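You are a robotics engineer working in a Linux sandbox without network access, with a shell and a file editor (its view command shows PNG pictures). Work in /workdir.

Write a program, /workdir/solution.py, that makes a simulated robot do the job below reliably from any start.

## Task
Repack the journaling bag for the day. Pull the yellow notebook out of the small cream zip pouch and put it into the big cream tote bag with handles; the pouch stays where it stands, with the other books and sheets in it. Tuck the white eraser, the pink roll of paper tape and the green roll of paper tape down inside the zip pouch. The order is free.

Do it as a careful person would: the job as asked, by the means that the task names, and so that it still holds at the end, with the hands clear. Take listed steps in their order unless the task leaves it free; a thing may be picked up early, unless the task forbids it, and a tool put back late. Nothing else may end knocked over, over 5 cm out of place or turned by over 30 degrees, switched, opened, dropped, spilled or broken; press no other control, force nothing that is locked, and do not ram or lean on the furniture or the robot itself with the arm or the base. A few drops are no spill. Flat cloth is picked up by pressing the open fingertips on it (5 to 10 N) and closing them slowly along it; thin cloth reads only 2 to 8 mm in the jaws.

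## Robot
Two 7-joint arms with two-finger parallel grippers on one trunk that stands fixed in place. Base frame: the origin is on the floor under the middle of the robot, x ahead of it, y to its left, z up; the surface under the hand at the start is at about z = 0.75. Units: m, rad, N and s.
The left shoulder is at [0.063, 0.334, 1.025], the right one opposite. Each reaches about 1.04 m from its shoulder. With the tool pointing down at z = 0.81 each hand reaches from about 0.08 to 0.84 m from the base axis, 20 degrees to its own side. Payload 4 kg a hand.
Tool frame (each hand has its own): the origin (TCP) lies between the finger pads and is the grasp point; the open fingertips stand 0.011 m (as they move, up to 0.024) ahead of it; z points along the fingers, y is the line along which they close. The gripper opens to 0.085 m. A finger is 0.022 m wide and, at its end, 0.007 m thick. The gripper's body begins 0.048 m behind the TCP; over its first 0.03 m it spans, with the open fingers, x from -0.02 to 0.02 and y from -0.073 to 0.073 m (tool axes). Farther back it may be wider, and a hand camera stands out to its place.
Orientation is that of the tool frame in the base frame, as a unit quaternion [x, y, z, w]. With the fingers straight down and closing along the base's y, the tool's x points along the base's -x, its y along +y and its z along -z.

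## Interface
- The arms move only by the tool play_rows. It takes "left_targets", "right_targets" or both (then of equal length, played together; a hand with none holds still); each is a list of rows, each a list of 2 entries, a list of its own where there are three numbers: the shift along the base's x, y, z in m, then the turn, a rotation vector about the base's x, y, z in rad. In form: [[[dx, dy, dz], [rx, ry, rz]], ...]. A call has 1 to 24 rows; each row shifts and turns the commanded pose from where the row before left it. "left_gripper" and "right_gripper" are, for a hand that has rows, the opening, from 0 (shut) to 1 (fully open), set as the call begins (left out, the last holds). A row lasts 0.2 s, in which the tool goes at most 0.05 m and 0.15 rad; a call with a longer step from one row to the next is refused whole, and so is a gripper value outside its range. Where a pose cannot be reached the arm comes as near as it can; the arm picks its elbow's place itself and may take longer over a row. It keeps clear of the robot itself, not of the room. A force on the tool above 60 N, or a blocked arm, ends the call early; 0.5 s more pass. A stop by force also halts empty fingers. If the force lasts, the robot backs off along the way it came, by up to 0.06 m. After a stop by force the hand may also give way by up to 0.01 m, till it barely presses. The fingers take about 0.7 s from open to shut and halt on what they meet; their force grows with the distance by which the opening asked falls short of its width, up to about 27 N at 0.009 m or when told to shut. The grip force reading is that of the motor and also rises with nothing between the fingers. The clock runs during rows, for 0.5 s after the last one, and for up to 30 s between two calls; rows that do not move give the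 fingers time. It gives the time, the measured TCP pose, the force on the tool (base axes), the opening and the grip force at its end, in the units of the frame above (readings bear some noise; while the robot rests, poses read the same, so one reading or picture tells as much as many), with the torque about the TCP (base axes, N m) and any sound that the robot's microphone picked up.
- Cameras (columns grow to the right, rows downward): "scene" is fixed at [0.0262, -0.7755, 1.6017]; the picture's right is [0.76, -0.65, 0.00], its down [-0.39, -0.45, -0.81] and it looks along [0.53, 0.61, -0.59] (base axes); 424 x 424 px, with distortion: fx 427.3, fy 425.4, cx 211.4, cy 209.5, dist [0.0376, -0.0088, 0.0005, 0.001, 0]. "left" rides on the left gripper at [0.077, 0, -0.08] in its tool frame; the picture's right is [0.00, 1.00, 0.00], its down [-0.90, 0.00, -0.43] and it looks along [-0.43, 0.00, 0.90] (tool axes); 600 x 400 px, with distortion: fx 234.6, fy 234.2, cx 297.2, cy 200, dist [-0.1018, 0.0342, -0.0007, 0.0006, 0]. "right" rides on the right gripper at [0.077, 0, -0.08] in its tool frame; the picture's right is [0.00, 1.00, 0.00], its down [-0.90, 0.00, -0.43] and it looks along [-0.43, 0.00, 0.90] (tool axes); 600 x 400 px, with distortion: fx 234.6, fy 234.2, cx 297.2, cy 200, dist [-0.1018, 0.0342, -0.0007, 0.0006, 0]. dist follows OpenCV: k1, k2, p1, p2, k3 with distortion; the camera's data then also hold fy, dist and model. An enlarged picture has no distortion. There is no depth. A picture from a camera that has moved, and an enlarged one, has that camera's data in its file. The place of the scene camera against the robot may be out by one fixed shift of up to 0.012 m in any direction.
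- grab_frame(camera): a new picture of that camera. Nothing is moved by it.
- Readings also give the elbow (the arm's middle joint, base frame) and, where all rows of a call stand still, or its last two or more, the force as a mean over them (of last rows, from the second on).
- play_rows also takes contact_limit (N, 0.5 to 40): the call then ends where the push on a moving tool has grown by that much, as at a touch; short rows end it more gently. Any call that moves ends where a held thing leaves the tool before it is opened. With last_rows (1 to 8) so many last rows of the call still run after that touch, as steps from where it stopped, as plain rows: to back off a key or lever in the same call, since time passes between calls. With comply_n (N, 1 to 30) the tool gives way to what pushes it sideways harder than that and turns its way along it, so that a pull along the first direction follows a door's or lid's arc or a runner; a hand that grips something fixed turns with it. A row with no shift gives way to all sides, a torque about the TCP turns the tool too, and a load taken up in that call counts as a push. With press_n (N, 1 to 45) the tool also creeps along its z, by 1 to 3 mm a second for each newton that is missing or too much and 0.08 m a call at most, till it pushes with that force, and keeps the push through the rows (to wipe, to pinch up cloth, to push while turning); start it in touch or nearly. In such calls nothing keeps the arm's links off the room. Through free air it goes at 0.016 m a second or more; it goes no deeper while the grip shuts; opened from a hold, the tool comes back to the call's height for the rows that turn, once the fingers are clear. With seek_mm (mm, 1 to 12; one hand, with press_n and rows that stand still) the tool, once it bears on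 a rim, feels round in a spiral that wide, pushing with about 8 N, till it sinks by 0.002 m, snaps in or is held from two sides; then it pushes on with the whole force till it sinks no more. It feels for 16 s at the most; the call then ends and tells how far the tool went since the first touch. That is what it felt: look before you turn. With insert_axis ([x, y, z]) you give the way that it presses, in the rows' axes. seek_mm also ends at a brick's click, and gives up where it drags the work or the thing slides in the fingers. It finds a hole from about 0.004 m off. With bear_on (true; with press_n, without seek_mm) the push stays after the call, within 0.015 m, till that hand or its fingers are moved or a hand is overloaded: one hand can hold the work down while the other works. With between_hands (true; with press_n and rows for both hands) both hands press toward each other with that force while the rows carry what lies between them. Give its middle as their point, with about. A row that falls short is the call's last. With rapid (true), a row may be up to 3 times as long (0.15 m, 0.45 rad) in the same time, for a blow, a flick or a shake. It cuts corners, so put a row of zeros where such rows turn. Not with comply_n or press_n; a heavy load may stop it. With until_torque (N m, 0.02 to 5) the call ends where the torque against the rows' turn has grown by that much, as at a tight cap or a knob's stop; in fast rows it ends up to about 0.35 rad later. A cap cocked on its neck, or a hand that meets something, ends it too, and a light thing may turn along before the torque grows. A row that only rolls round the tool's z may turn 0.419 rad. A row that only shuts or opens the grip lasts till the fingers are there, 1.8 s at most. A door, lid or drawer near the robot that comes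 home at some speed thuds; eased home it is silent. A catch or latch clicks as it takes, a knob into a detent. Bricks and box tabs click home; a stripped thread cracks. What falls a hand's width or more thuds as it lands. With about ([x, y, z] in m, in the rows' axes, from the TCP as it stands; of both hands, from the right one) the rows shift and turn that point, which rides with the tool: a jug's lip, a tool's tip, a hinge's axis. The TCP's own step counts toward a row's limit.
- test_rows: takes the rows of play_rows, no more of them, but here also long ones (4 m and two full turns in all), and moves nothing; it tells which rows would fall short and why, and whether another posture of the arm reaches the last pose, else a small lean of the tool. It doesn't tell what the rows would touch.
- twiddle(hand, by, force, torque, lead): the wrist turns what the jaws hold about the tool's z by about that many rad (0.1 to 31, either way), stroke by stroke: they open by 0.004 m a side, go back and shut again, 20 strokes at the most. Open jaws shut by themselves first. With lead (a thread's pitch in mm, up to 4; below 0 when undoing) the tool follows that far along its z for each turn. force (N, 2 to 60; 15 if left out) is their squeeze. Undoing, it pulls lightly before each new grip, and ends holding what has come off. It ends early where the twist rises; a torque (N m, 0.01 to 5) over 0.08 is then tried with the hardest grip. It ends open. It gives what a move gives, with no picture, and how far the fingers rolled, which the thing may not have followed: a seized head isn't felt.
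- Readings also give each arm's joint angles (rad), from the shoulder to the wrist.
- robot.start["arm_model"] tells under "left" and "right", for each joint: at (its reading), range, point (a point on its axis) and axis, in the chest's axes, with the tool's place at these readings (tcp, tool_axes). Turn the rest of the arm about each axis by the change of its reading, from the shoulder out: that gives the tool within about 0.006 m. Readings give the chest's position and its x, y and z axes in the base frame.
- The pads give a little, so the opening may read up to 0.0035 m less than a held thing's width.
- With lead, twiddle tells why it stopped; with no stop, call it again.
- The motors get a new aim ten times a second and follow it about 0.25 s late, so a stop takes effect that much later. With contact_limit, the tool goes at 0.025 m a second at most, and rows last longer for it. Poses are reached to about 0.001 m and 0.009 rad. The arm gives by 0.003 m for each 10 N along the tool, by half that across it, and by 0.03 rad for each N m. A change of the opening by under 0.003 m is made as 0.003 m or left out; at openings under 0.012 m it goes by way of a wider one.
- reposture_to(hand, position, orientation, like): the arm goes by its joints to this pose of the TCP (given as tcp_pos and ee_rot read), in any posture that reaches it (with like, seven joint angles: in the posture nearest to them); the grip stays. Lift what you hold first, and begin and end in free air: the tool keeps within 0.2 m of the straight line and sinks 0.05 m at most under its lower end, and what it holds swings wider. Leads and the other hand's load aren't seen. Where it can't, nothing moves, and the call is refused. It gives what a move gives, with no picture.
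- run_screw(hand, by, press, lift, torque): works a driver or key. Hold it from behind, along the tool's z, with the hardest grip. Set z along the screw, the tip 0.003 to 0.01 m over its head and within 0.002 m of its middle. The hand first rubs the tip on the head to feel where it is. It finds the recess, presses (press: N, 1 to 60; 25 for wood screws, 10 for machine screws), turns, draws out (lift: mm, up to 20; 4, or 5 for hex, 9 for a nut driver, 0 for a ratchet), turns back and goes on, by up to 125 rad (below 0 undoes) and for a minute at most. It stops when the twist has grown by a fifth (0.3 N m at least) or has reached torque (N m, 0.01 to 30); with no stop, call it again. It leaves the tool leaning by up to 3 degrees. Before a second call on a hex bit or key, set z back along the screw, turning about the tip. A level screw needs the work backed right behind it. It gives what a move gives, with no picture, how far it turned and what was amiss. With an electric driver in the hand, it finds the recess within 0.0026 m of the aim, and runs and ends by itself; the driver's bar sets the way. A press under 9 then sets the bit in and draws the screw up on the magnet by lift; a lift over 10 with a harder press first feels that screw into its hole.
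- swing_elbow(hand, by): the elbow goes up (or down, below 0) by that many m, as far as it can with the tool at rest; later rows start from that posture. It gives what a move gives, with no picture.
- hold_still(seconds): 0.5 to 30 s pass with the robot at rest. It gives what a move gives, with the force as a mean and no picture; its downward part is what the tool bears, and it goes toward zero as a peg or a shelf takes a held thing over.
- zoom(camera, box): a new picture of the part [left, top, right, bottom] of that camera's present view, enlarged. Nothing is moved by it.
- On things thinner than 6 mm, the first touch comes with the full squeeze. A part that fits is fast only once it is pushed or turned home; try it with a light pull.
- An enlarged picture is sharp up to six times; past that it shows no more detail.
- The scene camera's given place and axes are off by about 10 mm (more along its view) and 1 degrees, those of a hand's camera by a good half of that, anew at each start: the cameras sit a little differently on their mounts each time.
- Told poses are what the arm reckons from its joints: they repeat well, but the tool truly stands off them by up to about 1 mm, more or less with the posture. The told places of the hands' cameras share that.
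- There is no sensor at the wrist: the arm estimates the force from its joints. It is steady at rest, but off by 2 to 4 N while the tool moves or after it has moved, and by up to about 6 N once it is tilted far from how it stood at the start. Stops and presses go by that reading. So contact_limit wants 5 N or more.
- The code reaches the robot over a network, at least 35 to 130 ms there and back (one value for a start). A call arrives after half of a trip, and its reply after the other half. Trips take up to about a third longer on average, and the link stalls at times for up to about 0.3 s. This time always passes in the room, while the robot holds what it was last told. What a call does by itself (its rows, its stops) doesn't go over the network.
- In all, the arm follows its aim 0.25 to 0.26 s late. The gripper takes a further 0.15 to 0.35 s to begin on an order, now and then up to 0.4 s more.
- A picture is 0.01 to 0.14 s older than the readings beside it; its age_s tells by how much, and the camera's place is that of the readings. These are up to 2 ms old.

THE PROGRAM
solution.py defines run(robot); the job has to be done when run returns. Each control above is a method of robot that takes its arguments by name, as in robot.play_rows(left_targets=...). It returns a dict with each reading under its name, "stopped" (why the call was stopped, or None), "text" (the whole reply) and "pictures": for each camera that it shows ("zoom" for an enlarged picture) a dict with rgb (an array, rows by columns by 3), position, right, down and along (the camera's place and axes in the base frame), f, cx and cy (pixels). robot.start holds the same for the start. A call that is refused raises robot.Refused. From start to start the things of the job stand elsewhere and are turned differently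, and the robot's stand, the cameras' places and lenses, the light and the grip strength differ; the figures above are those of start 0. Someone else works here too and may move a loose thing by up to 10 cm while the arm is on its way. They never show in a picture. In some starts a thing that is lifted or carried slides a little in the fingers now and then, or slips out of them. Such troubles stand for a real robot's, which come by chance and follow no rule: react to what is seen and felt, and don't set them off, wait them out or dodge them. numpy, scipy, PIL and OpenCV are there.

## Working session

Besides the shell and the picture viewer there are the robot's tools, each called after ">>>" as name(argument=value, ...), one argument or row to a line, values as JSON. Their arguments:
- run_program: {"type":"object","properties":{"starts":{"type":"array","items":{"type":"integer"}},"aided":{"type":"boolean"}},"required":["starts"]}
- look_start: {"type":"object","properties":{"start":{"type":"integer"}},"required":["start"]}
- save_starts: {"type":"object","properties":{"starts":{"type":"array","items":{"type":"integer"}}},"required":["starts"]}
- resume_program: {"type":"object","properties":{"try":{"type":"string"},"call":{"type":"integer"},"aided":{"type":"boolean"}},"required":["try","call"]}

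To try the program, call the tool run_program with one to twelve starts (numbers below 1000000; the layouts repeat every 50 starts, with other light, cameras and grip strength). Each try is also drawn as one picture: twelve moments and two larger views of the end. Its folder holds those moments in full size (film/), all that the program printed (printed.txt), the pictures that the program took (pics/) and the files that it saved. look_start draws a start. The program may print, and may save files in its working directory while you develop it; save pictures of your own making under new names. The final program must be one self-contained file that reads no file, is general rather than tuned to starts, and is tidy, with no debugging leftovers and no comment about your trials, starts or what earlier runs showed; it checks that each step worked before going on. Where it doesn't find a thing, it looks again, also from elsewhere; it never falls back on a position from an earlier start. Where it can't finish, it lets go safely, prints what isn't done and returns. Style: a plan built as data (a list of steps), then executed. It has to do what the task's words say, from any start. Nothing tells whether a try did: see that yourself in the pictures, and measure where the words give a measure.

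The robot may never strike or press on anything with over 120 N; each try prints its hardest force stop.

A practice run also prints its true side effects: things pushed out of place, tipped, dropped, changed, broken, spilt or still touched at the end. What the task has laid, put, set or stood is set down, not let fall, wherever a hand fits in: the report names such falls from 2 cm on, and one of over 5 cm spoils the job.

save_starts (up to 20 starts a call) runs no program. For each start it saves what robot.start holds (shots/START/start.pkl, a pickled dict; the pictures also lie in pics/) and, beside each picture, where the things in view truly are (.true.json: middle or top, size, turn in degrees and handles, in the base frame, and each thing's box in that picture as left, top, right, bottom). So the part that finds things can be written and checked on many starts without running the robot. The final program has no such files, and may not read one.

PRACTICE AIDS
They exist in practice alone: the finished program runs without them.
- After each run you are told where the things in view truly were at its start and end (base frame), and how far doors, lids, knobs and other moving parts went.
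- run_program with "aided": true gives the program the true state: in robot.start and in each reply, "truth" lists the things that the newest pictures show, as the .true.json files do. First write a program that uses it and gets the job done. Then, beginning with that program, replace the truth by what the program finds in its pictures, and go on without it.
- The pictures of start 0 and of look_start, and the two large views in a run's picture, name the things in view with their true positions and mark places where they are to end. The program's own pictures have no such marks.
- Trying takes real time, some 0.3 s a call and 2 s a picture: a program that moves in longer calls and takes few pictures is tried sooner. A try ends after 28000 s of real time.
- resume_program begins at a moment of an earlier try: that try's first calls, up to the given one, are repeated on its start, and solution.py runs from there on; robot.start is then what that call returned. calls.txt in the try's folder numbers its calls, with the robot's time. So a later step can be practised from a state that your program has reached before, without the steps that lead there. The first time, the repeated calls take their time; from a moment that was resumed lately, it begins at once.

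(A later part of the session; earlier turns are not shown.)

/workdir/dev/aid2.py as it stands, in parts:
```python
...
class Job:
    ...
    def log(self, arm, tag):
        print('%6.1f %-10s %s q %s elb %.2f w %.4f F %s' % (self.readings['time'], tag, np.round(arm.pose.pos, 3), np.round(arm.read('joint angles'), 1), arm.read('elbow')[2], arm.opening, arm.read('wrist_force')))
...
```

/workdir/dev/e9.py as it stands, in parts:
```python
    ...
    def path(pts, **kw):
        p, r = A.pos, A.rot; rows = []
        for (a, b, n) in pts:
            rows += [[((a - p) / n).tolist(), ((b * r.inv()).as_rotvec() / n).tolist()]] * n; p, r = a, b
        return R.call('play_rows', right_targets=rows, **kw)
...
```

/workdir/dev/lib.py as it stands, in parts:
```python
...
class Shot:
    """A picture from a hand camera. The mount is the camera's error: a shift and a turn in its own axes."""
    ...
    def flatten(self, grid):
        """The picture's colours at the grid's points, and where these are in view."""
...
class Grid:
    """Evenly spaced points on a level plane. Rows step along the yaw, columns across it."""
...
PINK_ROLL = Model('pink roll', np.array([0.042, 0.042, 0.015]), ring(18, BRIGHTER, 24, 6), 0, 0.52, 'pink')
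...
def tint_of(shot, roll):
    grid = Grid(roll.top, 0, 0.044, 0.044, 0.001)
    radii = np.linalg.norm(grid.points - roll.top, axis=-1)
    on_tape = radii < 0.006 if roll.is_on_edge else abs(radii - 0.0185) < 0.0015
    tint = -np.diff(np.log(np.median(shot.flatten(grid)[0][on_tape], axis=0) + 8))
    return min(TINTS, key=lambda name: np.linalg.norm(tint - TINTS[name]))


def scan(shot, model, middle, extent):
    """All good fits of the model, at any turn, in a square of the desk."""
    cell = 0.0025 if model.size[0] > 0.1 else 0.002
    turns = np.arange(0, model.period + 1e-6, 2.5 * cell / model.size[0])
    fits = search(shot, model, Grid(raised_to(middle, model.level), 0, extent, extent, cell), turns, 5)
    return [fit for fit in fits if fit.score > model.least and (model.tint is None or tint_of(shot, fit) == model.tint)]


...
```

```bash
cd /workdir/dev; sed -n 421,900p job.py
```

```text
            arm.follow(way[2:], step=0.005, contact_limit=10)
            self.check_hold()
            if arm.pose.point(self.held.lead)[2] < DESK + 0.032:
                break
        else:
            raise Trouble('it meets something on its way down')
        self.release(0.01)
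        back = arm.pose.moved(arm.pose.rot.apply([0, 0, -0.045]))
        arm.follow([back], step=0.008)
        arm.go([back.moved([-0.06, 0, 0.14])], step=0.025)
        arm.grip(FULL_OPENING)

    def confirm_stowed(self):
        self.check_tote()
        if not self.stowed:
            raise Trouble('it does not show in the tote')

    def confirm_gap(self):
        if self.notebook_in_pouch([0.2]):
            raise Trouble('the notebook is still there')

    # A notebook that has fallen on the desk is too wide for the fingers, and is taken by its faces over the desk's edge.

    def notebook_is_astray(self):
        if not self.stowed:
            self.use(self.arms[1])
            self.check_tote()
        return not self.stowed

    def see_fallen_notebook(self):
        self.lose(FALLEN_NOTEBOOK, self.places.get(FALLEN_NOTEBOOK, self.places[POUCH]).top)
        self.search(FALLEN_NOTEBOOK)
        return self.places[FALLEN_NOTEBOOK]

    def slide_options(self, book, ways):
        """The cost, arm and poses of each way to slide the notebook through a list of places, squaring it on the last leg."""
        outline = Grid(np.zeros(3), np.pi / 2, *book.size[:2] + 0.01, 0.008).points.reshape(-1, 3)
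        for arm, way, turn in product(self.arms, ways, (np.pi / 2, -np.pi / 2)):
            poses = [Pose(raised_to(place, book.top[2] + OPEN_TIP_AHEAD), book.yaw + turn) for place in (book.top, *way)]
            poses[-1].heading -= wrap(poses[-1].heading, np.pi)
            path = arm.between(poses, 0.04, 0.3)
            if all(pose.pitch == 0 and arm.is_easy(pose) for pose in path):
                swept = np.array([pose.point(outline) for pose in path])
                brushed = self.clutter.share(swept) + sum((thing.distance(swept) == 0).mean() for thing in self.bags + self.loose())
                crowding = max(0, 0.02 - min(clearance(pose, self.bags) for pose in path))
                yield len(path) * (0.1 + 15 * brushed) + 100 * crowding + 0.5 * (arm is not self.arm), arm, poses

    def slide_notebook(self, book, ways):
        """Draws the notebook along under both open fingertips, by the least obstructed of some ways."""
        for _, arm, poses in sorted(self.slide_options(book, ways), key=lambda option: option[0])[:10]:
            self.use(arm)
            if arm.can_follow(self.route(arm.pose, poses[0]) + poses[1:]):
                self.travel(poses[0].moved(UP * 0.06), opening=FULL_OPENING)
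                height = max(0, arm.lower(poses[0], step=0.005, limit=7))
                if height > 0.015:
                    raise Lost('the fallen notebook does not lie flat on the desk')
                arm.follow([pose.moved(UP * (height - 0.0055)) for pose in poses], step=0.01, turn=0.06)
                self.places[FALLEN_NOTEBOOK] = replace(book, top=arm.pose.pos)
                arm.follow([arm.pose.moved(UP * 0.04)], step=0.01)
                return
        raise Lost('no arm can slide the fallen notebook')

    def slide_over_edge(self):
        """Slides the notebook to the desk's front strip, along it, and at last partly over the edge, looking after each leg."""
        self.use(self.arms[1])
        self.travel(self.arm.view(BESIDE_STAND, 0.3))
        self.edge = desk_edge(self.arm.look())
        goal = np.array([self.edge + FALLEN_NOTEBOOK.size[1] / 2 - OVERHANG, *BESIDE_STAND[1:]])
        for _ in range(6):
            book = self.see_fallen_notebook()
            off, squared = book.top - goal, abs(wrap(book.yaw - np.pi / 2, np.pi)) < rad(6)
            if abs(off[0]) < 0.006 and abs(off[1]) < 0.04 and squared:
                return
            if np.linalg.norm(off) < 0.1:
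                ways = [[goal]]
            elif off[0] < 0.2:
                ways = [[[x, min(book.top[1], -0.42)], goal + [0.04, 0, 0]] for x in (0.35, 0.38)]
            else:
                sidesteps = Grid(book.top, 0, 0.16, 0.32, 0.04).points.reshape(-1, 3)
                ways = [[spot, [0.44, spot[1]], [0.38, spot[1]]] for spot in sidesteps]
            self.slide_notebook(book, ways)
        raise Trouble('it does not come to lie over the edge')

    def pinch_at_edge(self):
        """Takes the overhanging notebook by its faces, and brings it up to hang over the desk."""
        self.use(self.arms[1])
        arm = self.arm
        grasp, under = edge_grasp(arm, self.places[FALLEN_NOTEBOOK], self.edge)
        above = Pose(under.pos + [0.16, 0, 0.24], np.pi / 2, rad(25), rad(-20))
        self.park()
        round_the_edge = map(under.moved, ([0.08, 0, 0.18], [-0.045, 0, 0.08], [-0.045, 0, 0]))
        arm.go([above, *round_the_edge], step=0.025, turn=0.1, opening=HALF_OPEN)
        arm.go([under], step=0.004, contact_limit=8)
        arm.go([under.moved(UP * 0.015), grasp.pose], step=0.004)
        arm.grip(0)
        self.hold(grasp)
        for pose in (grasp.pose.moved([0.08, 0, 0.04]), above, above.moved([0.2, 0.2, 0.08])):
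            arm.go([pose], step=0.015, turn=0.08)
            self.check_hold()

    # The small things

    def gap(self, shift):
        gap = self.places.get(MEMO, self.places[POUCH])
        return replace(gap, top=raised_to(gap.top + gap.along * shift, BOOK_TOPS))

    def awkwardness(self, grasp):
        """How cramped a grasp is for the arm and among the things on the desk. Infinite if it cannot be made."""
        arm, pose = grasp.arm, grasp.pose
        pouch, tote = self.bags
        on_books = pose.pos[2] > BOOK_TOPS
        room = min(clearance(pose.moved(UP * rise), [tote] if on_books else [pouch, tote]) for rise in (0, 0.05))
        stretch, twist = arm.stretch(pose), abs(arm.twist(pose))
        if room < 0 or not NEAREST_WRIST < stretch < FARTHEST_WRIST - 0.003 or twist > 2.7:
            return np.inf
        if on_books:
            return 6 * abs(toward(pose.heading) @ pouch.along) + pose.pitch
        behind = np.linspace(-0.03 - 0.1 * np.sin(pose.pitch), 0.025, 14)
        under = np.stack(np.meshgrid(behind, np.linspace(-0.06, 0.06, 13)), -1)
        ground = pose.pos + under @ [toward(pose.heading), toward(pose.heading + np.pi / 2)]
        crowding = 15 * max(0, 0.05 - room) + 100 * max(0, 0.012 - min(room, clearance(pose, self.loose(grasp.model))))
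        strain = 5 * max(0, 0.4 - stretch, stretch - 0.68) + 0.3 * max(0, twist - 1.6)
        return 2 * self.clutter.share(ground) + crowding + strain

    def grasp_options(self, model):
        item = self.places[model]
        for arm, pitch in product(self.arms, (PICK_PITCH, PICK_PITCH / 2, 0)):
            for grasp in side_grasps(model, arm, item, pitch):
                repeats = sum(other.arm is arm and other.pose.is_near(grasp.pose, 0.02, 0.4) for other in self.tried)
                cost = self.awkwardness(grasp) + 0.4 * (arm is not self.arm) + 0.7 * repeats
                if cost == np.inf:
                    continue
                yield replace(grasp, cost=cost + grasp.cost / 4 + self.detour_cost + 0.2 * abs(arm.twist(grasp.pose)))
                if pitch == PICK_PITCH and not item.is_on_edge and not item.is_raised:
                    yield from self.tuck_options(replace(grasp, cost=cost + grasp.cost))

    def tuck_options(self, grasp):
        arm, best = grasp.arm, SLOT_SHIFTS[grasp.model]
        for side, shift, tilt in product((1, -1), np.arange(best, grasp.width / 2 - 0.056, -0.011), (45, 40, 35, 30)):
            option = replace(grasp, side=side, shift=shift, tilt=tilt)
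            goals = [in_gap(option, self.gap(shift), tilt, 0).moved(UP * 0.01), in_gap(option, self.gap(shift), 0, 0)]
            stretch = max(map(arm.stretch, goals))
            if stretch < FARTHEST_WRIST:
                turn = abs(arm.twist(grasp.pose) - arm.twist(goals[0]))
                strain = 0.2 * turn + 5 * max(0, stretch - 0.68)
                yield replace(option, cost=grasp.cost + strain + 10 * (best - shift) + 0.005 * (45 - tilt) ** 2)

    def choose_grasp(self, model):
        for grasp in sorted(self.grasp_options(model), key=lambda grasp: grasp.cost)[:30]:
            self.use(grasp.arm)
            way = self.route(self.arm.pose, grasp.pose)
            if grasp.side:
                into = way_into_gap(grasp, self.gap(grasp.shift))
                way += self.route(grasp.pose, into[0]) + into[-1:]
            if self.arm.can_follow(way):
                self.tried.append(grasp)
                return grasp
        raise Trouble('no arm can take it')

    def approach(self, model):
        """Brings the open fingers over a small thing, following it if it has been moved. Returns the grasp."""
        for _ in range(5):
            if model not in self.places:
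                self.search(model)
            grasp, arm = self.choose_grasp(model), self.arm
            hover = arm.eased(grasp.pose.moved(UP * 0.06))
            self.travel(hover, opening=min(grasp.width + 0.024, FULL_OPENING))
            item = self.spot(model, arm.look(), grasp.item.top) or self.look_around(model, grasp.item.top)
            if item is None:
                self.lose(model, grasp.item.top)
            elif item.shift_from(grasp.item) < 0.014:
                if not arm.pose.is_near(hover):
                    self.travel(hover)
                ways = side_grasps(model, arm, item, grasp.pose.pitch)
                nearest = min(ways, key=lambda other: abs(wrap(other.pose.heading - grasp.pose.heading)))
                return replace(grasp, item=nearest.item, pose=nearest.pose, lead=nearest.lead)
        raise Trouble('it does not stay in its place')

    def take(self, model):
        grasp = self.approach(model)
        arm = self.arm
        arm.go([grasp.pose.moved(UP * 0.04), grasp.pose.moved(UP * 0.02)], step=0.02)
        if arm.lower(grasp.pose, slack=0.004, step=0.005, limit=7) > 0.004:
            raise Trouble('the fingers did not get down beside it')
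        arm.grip(grasp.width - 0.012)
        self.hold(grasp)

    def set_down(self):
        """Lays the held small thing on a free spot that both arms reach. One that was on edge is tipped over there."""
        arm, grasp = self.arm, self.held
        model, item, pitch = grasp.model, grasp.item, grasp.pose.pitch
        if item.is_on_edge:
            pitch += rad(55 if pitch < rad(10) else -55)
        level = Pose(np.zeros(3), 0, pitch)
        middle = np.array([0.45, 0, DESK - min(tips_height(level), level.point(grasp.lead)[2])])

        def cost(pose):
            crowding = max(0, 0.15 - min(thing.distance(pose.pos) for thing in self.bags + self.loose(model)))
            return self.awkwardness(replace(grasp, pose=pose)) + 10 * crowding + 2 * np.linalg.norm(pose.pos - middle)

        spots = Grid(middle, 0, 0.24, 0.36, 0.03).points.reshape(-1, 3)
        pose = min((Pose(spot, bearing(spot - arm.shoulder), pitch) for spot in spots), key=cost)
        self.travel(pose.moved(UP * 0.025), step=0.03, turn=0.12)
        self.check_hold()
        arm.lower(pose, slack=0.015, step=0.004, limit=6)
        self.release(0.02)
        self.places[model] = model.at(pose.point(grasp.pose.local(item.top)), item.yaw + pose.heading - grasp.pose.heading)
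        arm.go([pose.moved(UP * 0.06)], step=0.02)

    def pick(self, model):
        for self.detour_cost in (2, 5, 20):
            self.take(model)
            if self.held.side:
                return
            self.set_down()
        raise Trouble('no arm can take it to the pouch')

    def look_at_gap(self):
        """Finds the gap between the books, with the thing to be tucked in the hand."""
        arm, earlier = self.arm, self.places[POUCH]
        for rise, aside in ((0.17, 0.015), (0.22, 0.02), (0.16, 0.005)):
            pouch = self.places[POUCH]
            heading = pouch.yaw + self.held.side * np.pi / 2
            pose = Pose.putting(CAMERA, pouch.top + UP * rise + toward(heading) * aside, heading)
            self.travel(arm.eased(pose, pose.local(pouch.top)), step=0.03, turn=0.12)
            self.check_hold()
            shot = arm.look()
            if not self.held.is_seated(shot, arm.pose):
                raise Trouble('it has slid in the fingers')
            gap = gap_in(shot, pouch)
            if gap:
                self.places[MEMO] = gap
                return self.gap(self.held.shift)
            self.spot(POUCH, shot, pouch.top)
        if self.places[POUCH] is earlier:
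            raise Lost('the pouch no longer stands open')
        raise Trouble('the gap between the books does not show')

    def tuck(self, model):
        """Works the held thing into the gap, sawing a little if it sticks, and leaves it standing there."""
        arm, grasp = self.arm, self.held
        gap = self.look_at_gap()
        over, wedged, *upright = way_into_gap(grasp, gap)
        arm.go([arm.eased(over.moved(UP * 0.03), grasp.lead), over], step=0.02, turn=0.1)
        arm.settle(over)
        unloaded = arm.read('wrist_force')[2]
        for stroke in (0, 0.004, -0.004):
            arm.follow([wedged.moved(gap.along * stroke)], step=0.003, contact_limit=7)
            self.check_hold()
            if arm.pose.point(grasp.lead)[2] > BOOK_TOPS - 0.002 or arm.read('wrist_force')[2] > unloaded + 6:
                raise Trouble('it does not go in between the books')
            if arm.pose.pos[2] < wedged.pos[2] + 0.002:
                break
        else:
            raise Trouble('it sticks between the books')
        arm.follow(upright, step=0.003, turn=0.06, contact_limit=7)
        if arm.pose.point(grasp.lead)[2] > BOOK_TOPS - 0.0065 or arm.pose.pitch > PICK_PITCH - rad(70):
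            raise Trouble('it does not stand upright between the books')
        self.release(0.008)
        self.lose(model, gap.top)
        arm.follow([arm.pose.moved(UP * 0.05)], step=0.015)

    def press_down(self, model):
        """Presses the shut fingertips down to the books' tops, so that nothing is left standing out of the gap."""
        arm = self.arm
        spot = raised_to(self.clues[model], BOOK_TOPS + 0.003)
        down = Pose.putting([TIP_HALF_WIDTH, 0, TIP_AHEAD], spot, arm.pose.heading, arm.pose.pitch)
        arm.go([down.moved(UP * 0.05)], step=0.015)
        arm.grip(0)
        height = arm.lower(down, step=0.005)
        arm.go([down.moved(UP * 0.06)], step=0.02)
        arm.grip(FULL_OPENING)
        if height > 0.015:
            raise Trouble('it stands out of the pouch')

    def confirm_tucked(self, model):
        if self.spot(model, self.look_into_pouch(0.24), self.places[POUCH].top):
            raise Trouble('it has not gone down between the books')

    # When a step fails

    def let_go(self):
        """Lowers what is held until it rests on something, and opens the fingers."""
        arm = self.arm
        drop = arm.pose.point(self.held.lead)[2] - DESK
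        arm.follow([arm.pose.moved(-UP * drop)], step=0.005, contact_limit=5)
        self.release(0.01)

    def recover(self):
        arm, grasp = self.arm, self.held
        if grasp and grasp.model in SLOT_SHIFTS:
            if self.holding:
                with suppress(Trouble, self.robot.Refused):
                    arm.go([arm.eased(arm.pose.moved(UP * 0.03))], step=0.008)
                    self.set_down()
            if self.held:
                self.lose(grasp.model, arm.pose.pos)
        if self.holding:
            self.let_go()
        elif arm.opening > arm.asked + 0.0015:
            self.release(0.01)
        self.held = None
        arm.follow([arm.eased(arm.pose.moved(UP * 0.05))], step=0.012)
        self.park()
        arm.grip(FULL_OPENING)


# ---------------------------------------------------------------- the plan

@dataclass
class Step:
    """Actions that are run in turn, and again if one fails.

    A step with a test of whether it is due is passed over when it is not. Without an essential step the rest cannot be done.
    """
    aim: str
    actions: list
    things: tuple = ()
    due: Callable = None
    essential: bool = False


PLAN = [
    Step('find the bags', [Job.survey], essential=True),
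    Step('take the yellow notebook out of the pouch for the tote',
         [Job.pinch_notebook, Job.deepen_grip, Job.lift_off_pouch, Job.stow_notebook, Job.confirm_stowed],
         due=Job.notebook_is_in_pouch),
    Step('see that there is room in the pouch', [Job.confirm_gap], essential=True),
    *[Step(f'tuck the {model.name} into the pouch', [Job.pick, Job.tuck, Job.press_down, Job.confirm_tucked], (model,))
      for model in SLOT_SHIFTS],
    Step('get the yellow notebook into the tote if it has fallen',
         [Job.slide_over_edge, Job.pinch_at_edge, Job.stow_notebook, Job.confirm_stowed],
         due=Job.notebook_is_astray),
    Step('bring the hands clear', [Job.park]),
]


def carry_out(job, step):
    for _ in range(6):
        try:
            if step.due is None or step.due(job):
                for action in step.actions:
                    action(job, *step.things)
            return True
        except (Trouble, job.robot.Refused) as trouble:
            print(f'{step.aim}: {trouble}')
            with suppress(Trouble, job.robot.Refused):
                job.recover()
            if isinstance(trouble, Lost):
                break
    return False


def run(robot):
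    job = Job(robot)
    blocked = False
    for step in PLAN:
        if blocked or not carry_out(job, step):
            print(f'NOT DONE: {step.aim}')
            blocked = blocked or step.essential
```

```bash
cd /workdir/dev; cat grid.py; cat > d402.py <<'EOF'
import sys, json, glob, numpy as np, cv2
from PIL import Image
import lib
from lib import *
def load(path):
    j=json.load(open(path.replace('.png','.json')))
    j['rgb']=np.array(Image.open(path).convert('RGB'))
    return j
run=sys.argv[1]
for f in sorted(glob.glob(run+'/pics/*.png'))[:9]:
    if 'scene' in f: continue
    p=load(f)
    s=Shot(p,np.zeros(6))
    m=replace(PINK_ROLL,tint=None)
    for fit in scan(s,m,s.place+[0.1,0,0],1.2):
        grid = Grid(fit.top, 0, 0.044, 0.044, 0.001)
        radii = np.linalg.norm(grid.points - fit.top, axis=-1)
        on_tape = abs(radii - 0.0185) < 0.0015
        col=np.median(s.flatten(grid)[0][on_tape], axis=0)
        tint = -np.diff(np.log(col + 8))
        print(f[-14:],fit.top.round(3),round(float(fit.score),2),col.round(),tint.round(3),tint_of(s,fit))
EOF
python d402.py /workdir/runs/064_start402; ls /workdir/runs/064_start402
```

```text
import sys,cv2,numpy as np
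def grid(ims,cols,w=None):
    if w: ims=[cv2.resize(i,(w,int(i.shape[0]*w/i.shape[1])),interpolation=cv2.INTER_AREA if w<i.shape[1] else cv2.INTER_CUBIC) for i in ims]
    H=max(i.shape[0] for i in ims); W=max(i.shape[1] for i in ims)
    rows=(len(ims)+cols-1)//cols
    o=np.zeros((rows*H,cols*W,3),np.uint8)
    for k,i in enumerate(ims):
        o[k//cols*H:k//cols*H+i.shape[0],k%cols*W:k%cols*W+i.shape[1]]=i
    return o
if __name__=='__main__':
    out,cols,w=sys.argv[1],int(sys.argv[2]),int(sys.argv[3])
    ims=[]
    for f in sys.argv[4:]:
        i=cv2.imread(f); cv2.putText(i,'/'.join(f.split('/')[-2:])[-28:],(3,14),0,0.45,(0,255,255),1); ims.append(i)
    cv2.imwrite(out,grid(ims,cols,w or None))
s/000_left.png [0.467 0.172 0.765] 0.85 [241. 253. 243.] [-0.047  0.037] green
s/000_left.png [0.797 0.116 0.765] 0.72 [253. 241. 239.] [0.045 0.009] pink
/000_right.png [0.468 0.179 0.765] 0.81 [197. 222. 208.] [-0.114  0.063] green
s/004_left.png [0.469 0.166 0.765] 0.82 [255. 255. 253.] [-0.     0.009] green
s/004_left.png [0.799 0.11  0.765] 0.78 [255. 254. 252.] [0.005 0.006] green
s/008_left.png [0.792 0.11  0.765] 0.86 [254. 248. 246.] [0.025 0.006] green
s/011_left.png [0.788 0.113 0.765] 0.91 [255. 253. 252.] [0.007 0.004] green
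s/011_left.png [0.46  0.167 0.765] 0.82 [255. 255. 254.] [-0.001  0.004] green
/017_right.png [0.465 0.174 0.765] 0.73 [197. 214. 201.] [-0.082  0.062] green
/021_right.png [0.469 0.168 0.765] 0.86 [195. 217. 202.] [-0.103  0.067] green
/021_right.png [0.791 0.112 0.765] 0.82 [226. 194. 195.] [ 0.146 -0.006] pink
/024_right.png [0.791 0.114 0.765] 0.85 [231. 199. 201.] [ 0.144 -0.007] pink
/024_right.png [ 1.165 -0.472  0.765] 0.76 [224. 210. 165.] [0.061 0.234] yellow
calls.txt
film
film.png
pics
printed.txt
solution.py
```

```bash
cd /workdir/runs/064_start402/pics; python /workdir/dev/grid.py /workdir/v/a.png 3 600 000_left.png 004_left.png 008_left.png 011_left.png 021_right.png 024_right.png; cat ../calls.txt | sed -n 95,200p | cut -c1-110
```

```text
95 217.7 s play_rows
96 218.7 s hold_still
97 218.8 s grab_frame
98 221.1 s play_rows
99 222.1 s hold_still
100 222.2 s grab_frame
101 225.1 s play_rows
102 232.0 s play_rows
103 233.1 s hold_still
104 233.1 s grab_frame
105 235.2 s play_rows
106 236.3 s hold_still
107 236.3 s grab_frame
108 238.6 s play_rows
109 242.9 s reposture_to
110 245.4 s play_rows
111 246.5 s hold_still
112 246.5 s grab_frame
113 248.6 s play_rows
114 249.6 s hold_still
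115 249.6 s grab_frame
116 254.1 s play_rows
117 255.1 s hold_still
118 255.1 s grab_frame
119 256.3 s play_rows
120 257.3 s hold_still
121 257.4 s grab_frame
122 258.6 s play_rows
123 263.7 s reposture_to
124 266.8 s play_rows
125 267.9 s hold_still
126 267.9 s grab_frame
127 270.0 s play_rows
128 271.1 s hold_still
129 271.1 s grab_frame
130 272.8 s play_rows
131 273.9 s play_rows
132 276.3 s reposture_to
133 278.2 s play_rows
134 278.6 s test_rows
135 284.6 s play_rows
136 285.6 s play_rows
137 286.6 s hold_still
138 286.7 s grab_frame
139 290.9 s play_rows
140 291.9 s hold_still
141 291.9 s grab_frame
142 294.3 s play_rows
143 295.4 s hold_still
144 295.4 s grab_frame
145 298.1 s play_rows
146 299.2 s hold_still
147 299.2 s grab_frame
148 301.8 s play_rows
149 302.9 s hold_still
150 302.9 s grab_frame
151 305.2 s play_rows
152 309.1 s reposture_to
153 314.9 s reposture_to
154 316.0 s hold_still
155 316.1 s grab_frame
156 319.2 s play_rows
157 320.3 s hold_still
158 320.3 s grab_frame
159 321.9 s play_rows
160 322.9 s hold_still
161 323.0 s grab_frame
162 325.6 s play_rows
163 331.4 s reposture_to
164 332.4 s hold_still
165 332.5 s grab_frame
166 336.4 s play_rows
167 337.4 s hold_still
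168 337.5 s grab_frame
169 339.8 s play_rows
170 340.8 s hold_still
171 340.9 s grab_frame
172 343.6 s play_rows
173 351.7 s play_rows
174 352.7 s hold_still
175 352.8 s grab_frame
176 355.3 s play_rows
177 356.3 s hold_still
178 356.4 s grab_frame
179 358.8 s play_rows
180 359.8 s hold_still
181 359.9 s grab_frame
182 362.2 s play_rows
183 363.2 s hold_still
184 363.3 s grab_frame
185 367.7 s play_rows
186 368.8 s hold_still
187 368.8 s grab_frame
188 370.8 s play_rows
189 371.8 s hold_still
190 371.9 s grab_frame
191 377.8 s play_rows
192 378.8 s hold_still
193 378.9 s grab_frame
194 381.1 s play_rows
195 382.2 s hold_still
196 382.2 s grab_frame
197 387.7 s play_rows
198 388.8 s hold_still
199 388.8 s grab_frame
200 390.8 s play_rows
```

View /workdir/v/a.png

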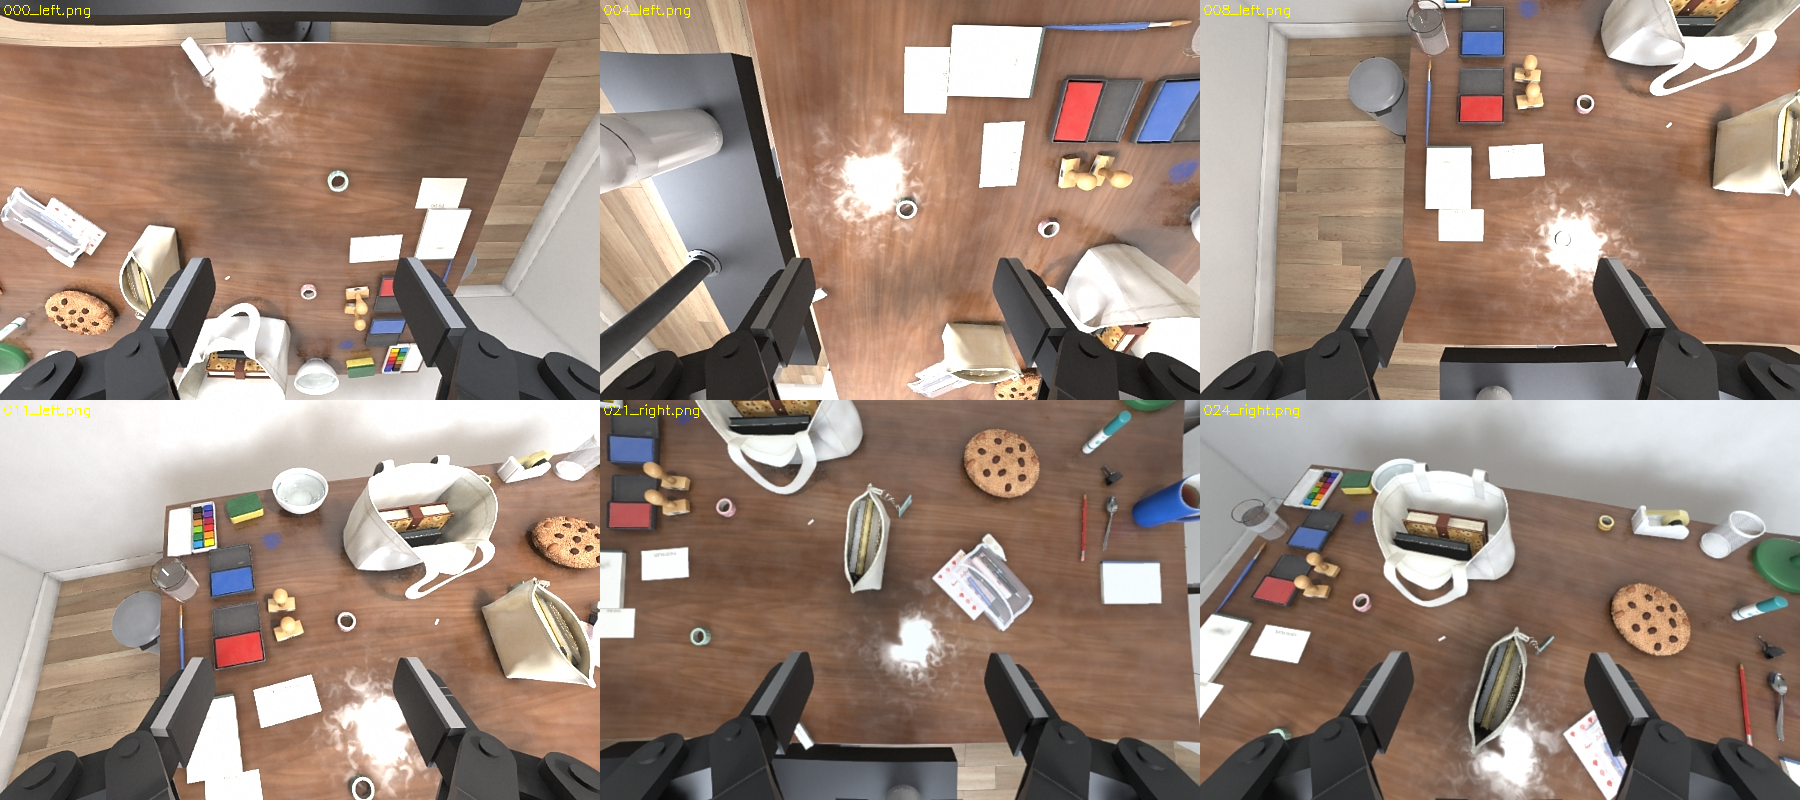

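```bash
cd /workdir/runs; cat 064_start403/printed.txt; ls 064_start403/pics | grep png | tr '\n' ' '; echo; cat 064_start409/printed.txt; ls 064_start409/pics | grep png | tr '\n' ' '; echo; sed -n 25,110p 064_start409/calls.txt | cut -c1-100 | tr '\n' ';'; ls 064_start409/film
```

```text
take the yellow notebook out of the pouch for the tote: the right arm was stopped: stopped in row 3 (right hand): the held thing left the tool; the commanded pose is now the measured one
tuck the pink roll into the pouch: it does not go in between the books
tuck the pink roll into the pouch: it does not go in between the books
tuck the pink roll into the pouch: it does not go in between the books
tuck the pink roll into the pouch: it does not go in between the books
tuck the pink roll into the pouch: it sticks between the books
tuck the pink roll into the pouch: it does not go in between the books
NOT DONE: tuck the pink roll into the pouch
tuck the green roll into the pouch: it does not go in between the books
tuck the green roll into the pouch: it does not go in between the books
tuck the green roll into the pouch: it does not go in between the books
tuck the green roll into the pouch: it does not go in between the books
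tuck the green roll into the pouch: it does not go in between the books
tuck the green roll into the pouch: it does not go in between the books
NOT DONE: tuck the green roll into the pouch
tuck the eraser into the pouch: it does not go in between the books
tuck the eraser into the pouch: it does not go in between the books
tuck the eraser into the pouch: the right arm was stopped: stopped in row 4 (right hand): the held thing left the tool; the commanded pose is now the measured one
tuck the eraser into the pouch: it does not go in between the books
tuck the eraser into the pouch: it does not go in between the books
tuck the eraser into the pouch: it does not go in between the books
NOT DONE: tuck the eraser into the pouch
000_left.png 000_right.png 000_scene.png 004_left.png 008_left.png 011_left.png 017_right.png 021_right.png 024_right.png 034_right.png 038_right.png 042_right.png 045_right.png 072_right.png 075_right.png 079_right.png 082_right.png 086_right.png 089_right.png 093_right.png 097_right.png 105_right.png 119_right.png 124_right.png 131_right.png 149_right.png 156_right.png 175_right.png 182_right.png 201_right.png 207_right.png 229_right.png 237_right.png 256_right.png 263_right.png 282_left.png 288_right.png 296_right.png 313_left.png 321_right.png 329_right.png 351_right.png 359_right.png 376_left.png 383_right.png 390_right.png 408_right.png 415_right.png 434_right.png 440_right.png 459_right.png 465_right.png 484_right.png 496_right.png 500_right.png 507_right.png 525_right.png 532_right.png 549_right.png 555_right.png 571_right.png 576_right.png 579_right.png 589_right.png 600_right.png 608_right.png 630_right.png 
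take the yellow notebook out of the pouch for the tote: the fingers do not hold it
tuck the pink roll into the pouch: the pink roll is nowhere to be seen
NOT DONE: tuck the pink roll into the pouch
tuck the green roll into the pouch: the green roll is nowhere to be seen
NOT DONE: tuck the green roll into the pouch
tuck the eraser into the pouch: the pouch no longer stands open
NOT DONE: tuck the eraser into the pouch
000_left.png 000_right.png 000_scene.png 004_left.png 008_left.png 011_left.png 017_right.png 021_right.png 024_right.png 033_right.png 037_right.png 040_right.png 044_right.png 060_right.png 063_right.png 067_right.png 070_right.png 074_right.png 077_right.png 080_right.png 085_right.png 089_right.png 092_right.png 095_right.png 099_right.png 105_left.png 108_left.png 111_left.png 116_right.png 120_right.png 123_right.png 128_right.png 131_right.png 134_right.png 138_right.png 141_right.png 144_right.png 148_right.png 151_right.png 160_right.png 163_right.png 166_right.png 169_right.png 173_right.png 178_left.png 182_left.png 185_left.png 189_right.png 193_right.png 196_right.png 200_right.png 204_right.png 207_right.png 210_right.png 213_right.png 216_right.png 220_right.png 223_right.png 233_right.png 239_right.png 242_right.png 246_right.png 260_right.png 263_right.png 267_right.png 270_right.png 275_left.png 278_left.png 281_left.png 286_right.png 289_right.png 292_right.png 297_right.png 300_right.png 312_right.png 315_right.png 320_left.png 323_left.png 327_left.png 331_right.png 334_right.png 337_right.png 342_right.png 352_right.png 363_right.png 372_right.png 395_right.png 
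25 90.7 s grab_frame;26 94.4 s play_rows;27 95.4 s hold_still;28 95.4 s grab_frame;29 98.1 s play_rows;30 99.1 s hold_still;31 99.2 s grab_frame;32 101.8 s play_rows;33 102.9 s hold_still;34 102.9 s grab_frame;35 104.1 s play_rows;36 106.1 s play_rows;37 108.0 s play_rows;38 109.2 s play_rows;39 110.7 s play_rows;40 112.7 s play_rows;41 113.0 s play_rows;42 114.4 s play_rows;43 117.6 s reposture_to;44 119.9 s play_rows;45 125.5 s play_rows;46 126.6 s hold_still;47 126.6 s grab_frame;48 130.1 s play_rows;49 131.2 s hold_still;50 131.2 s grab_frame;51 134.0 s play_rows;52 135.1 s hold_still;53 135.1 s grab_frame;54 136.8 s play_rows;55 137.8 s hold_still;56 137.8 s grab_frame;57 140.2 s play_rows;58 141.3 s hold_still;59 141.3 s grab_frame;60 143.9 s play_rows;61 145.0 s hold_still;62 145.0 s grab_frame;63 147.4 s play_rows;64 148.4 s hold_still;65 148.4 s grab_frame;66 149.2 s test_rows;67 152.8 s play_rows;68 153.9 s hold_still;69 153.9 s grab_frame;70 157.6 s play_rows;71 158.7 s hold_still;72 158.7 s grab_frame;73 160.7 s play_rows;74 161.7 s hold_still;75 161.8 s grab_frame;76 163.6 s play_rows;77 164.7 s hold_still;78 164.7 s grab_frame;79 166.6 s play_rows;80 167.6 s hold_still;81 167.6 s grab_frame;82 169.2 s play_rows;83 171.6 s reposture_to;84 177.4 s reposture_to;85 178.4 s hold_still;86 178.5 s grab_frame;87 181.7 s play_rows;88 182.9 s hold_still;89 182.9 s grab_frame;90 184.5 s play_rows;91 185.5 s hold_still;92 185.6 s grab_frame;93 188.1 s play_rows;94 194.0 s reposture_to;95 195.0 s hold_still;96 195.1 s grab_frame;97 198.2 s play_rows;98 199.2 s hold_still;99 199.3 s grab_frame;100 200.8 s play_rows;101 201.9 s hold_still;102 201.9 s grab_frame;103 204.5 s play_rows;104 211.6 s play_rows;105 212.7 s hold_still;106 212.8 s grab_frame;107 215.4 s play_rows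;108 216.4 s hold_still;109 216.5 s grab_frame;110 221.2 s play_rows;00_0s.png
01_41s.png
02_90s.png
03_114s.png
04_149s.png
05_188s.png
06_237s.png
07_299s.png
08_374s.png
09_465s.png
10_577s.png
11_683s.png
```

```bash
cd /workdir/runs/064_start409/pics; python /workdir/dev/grid.py /workdir/v/a.png 3 600 033_right.png 037_right.png 040_right.png 044_right.png 060_right.png 063_right.png 067_right.png ../film/03_114s.png ../film/04_149s.png; cd /workdir/runs/064_start403/pics;  python /workdir/dev/grid.py /workdir/v/b.png 3 600 042_right.png 045_right.png 072_right.png 079_right.png 082_right.png 097_right.png 105_right.png 119_right.png 131_right.png
```

```text
(no output)
```

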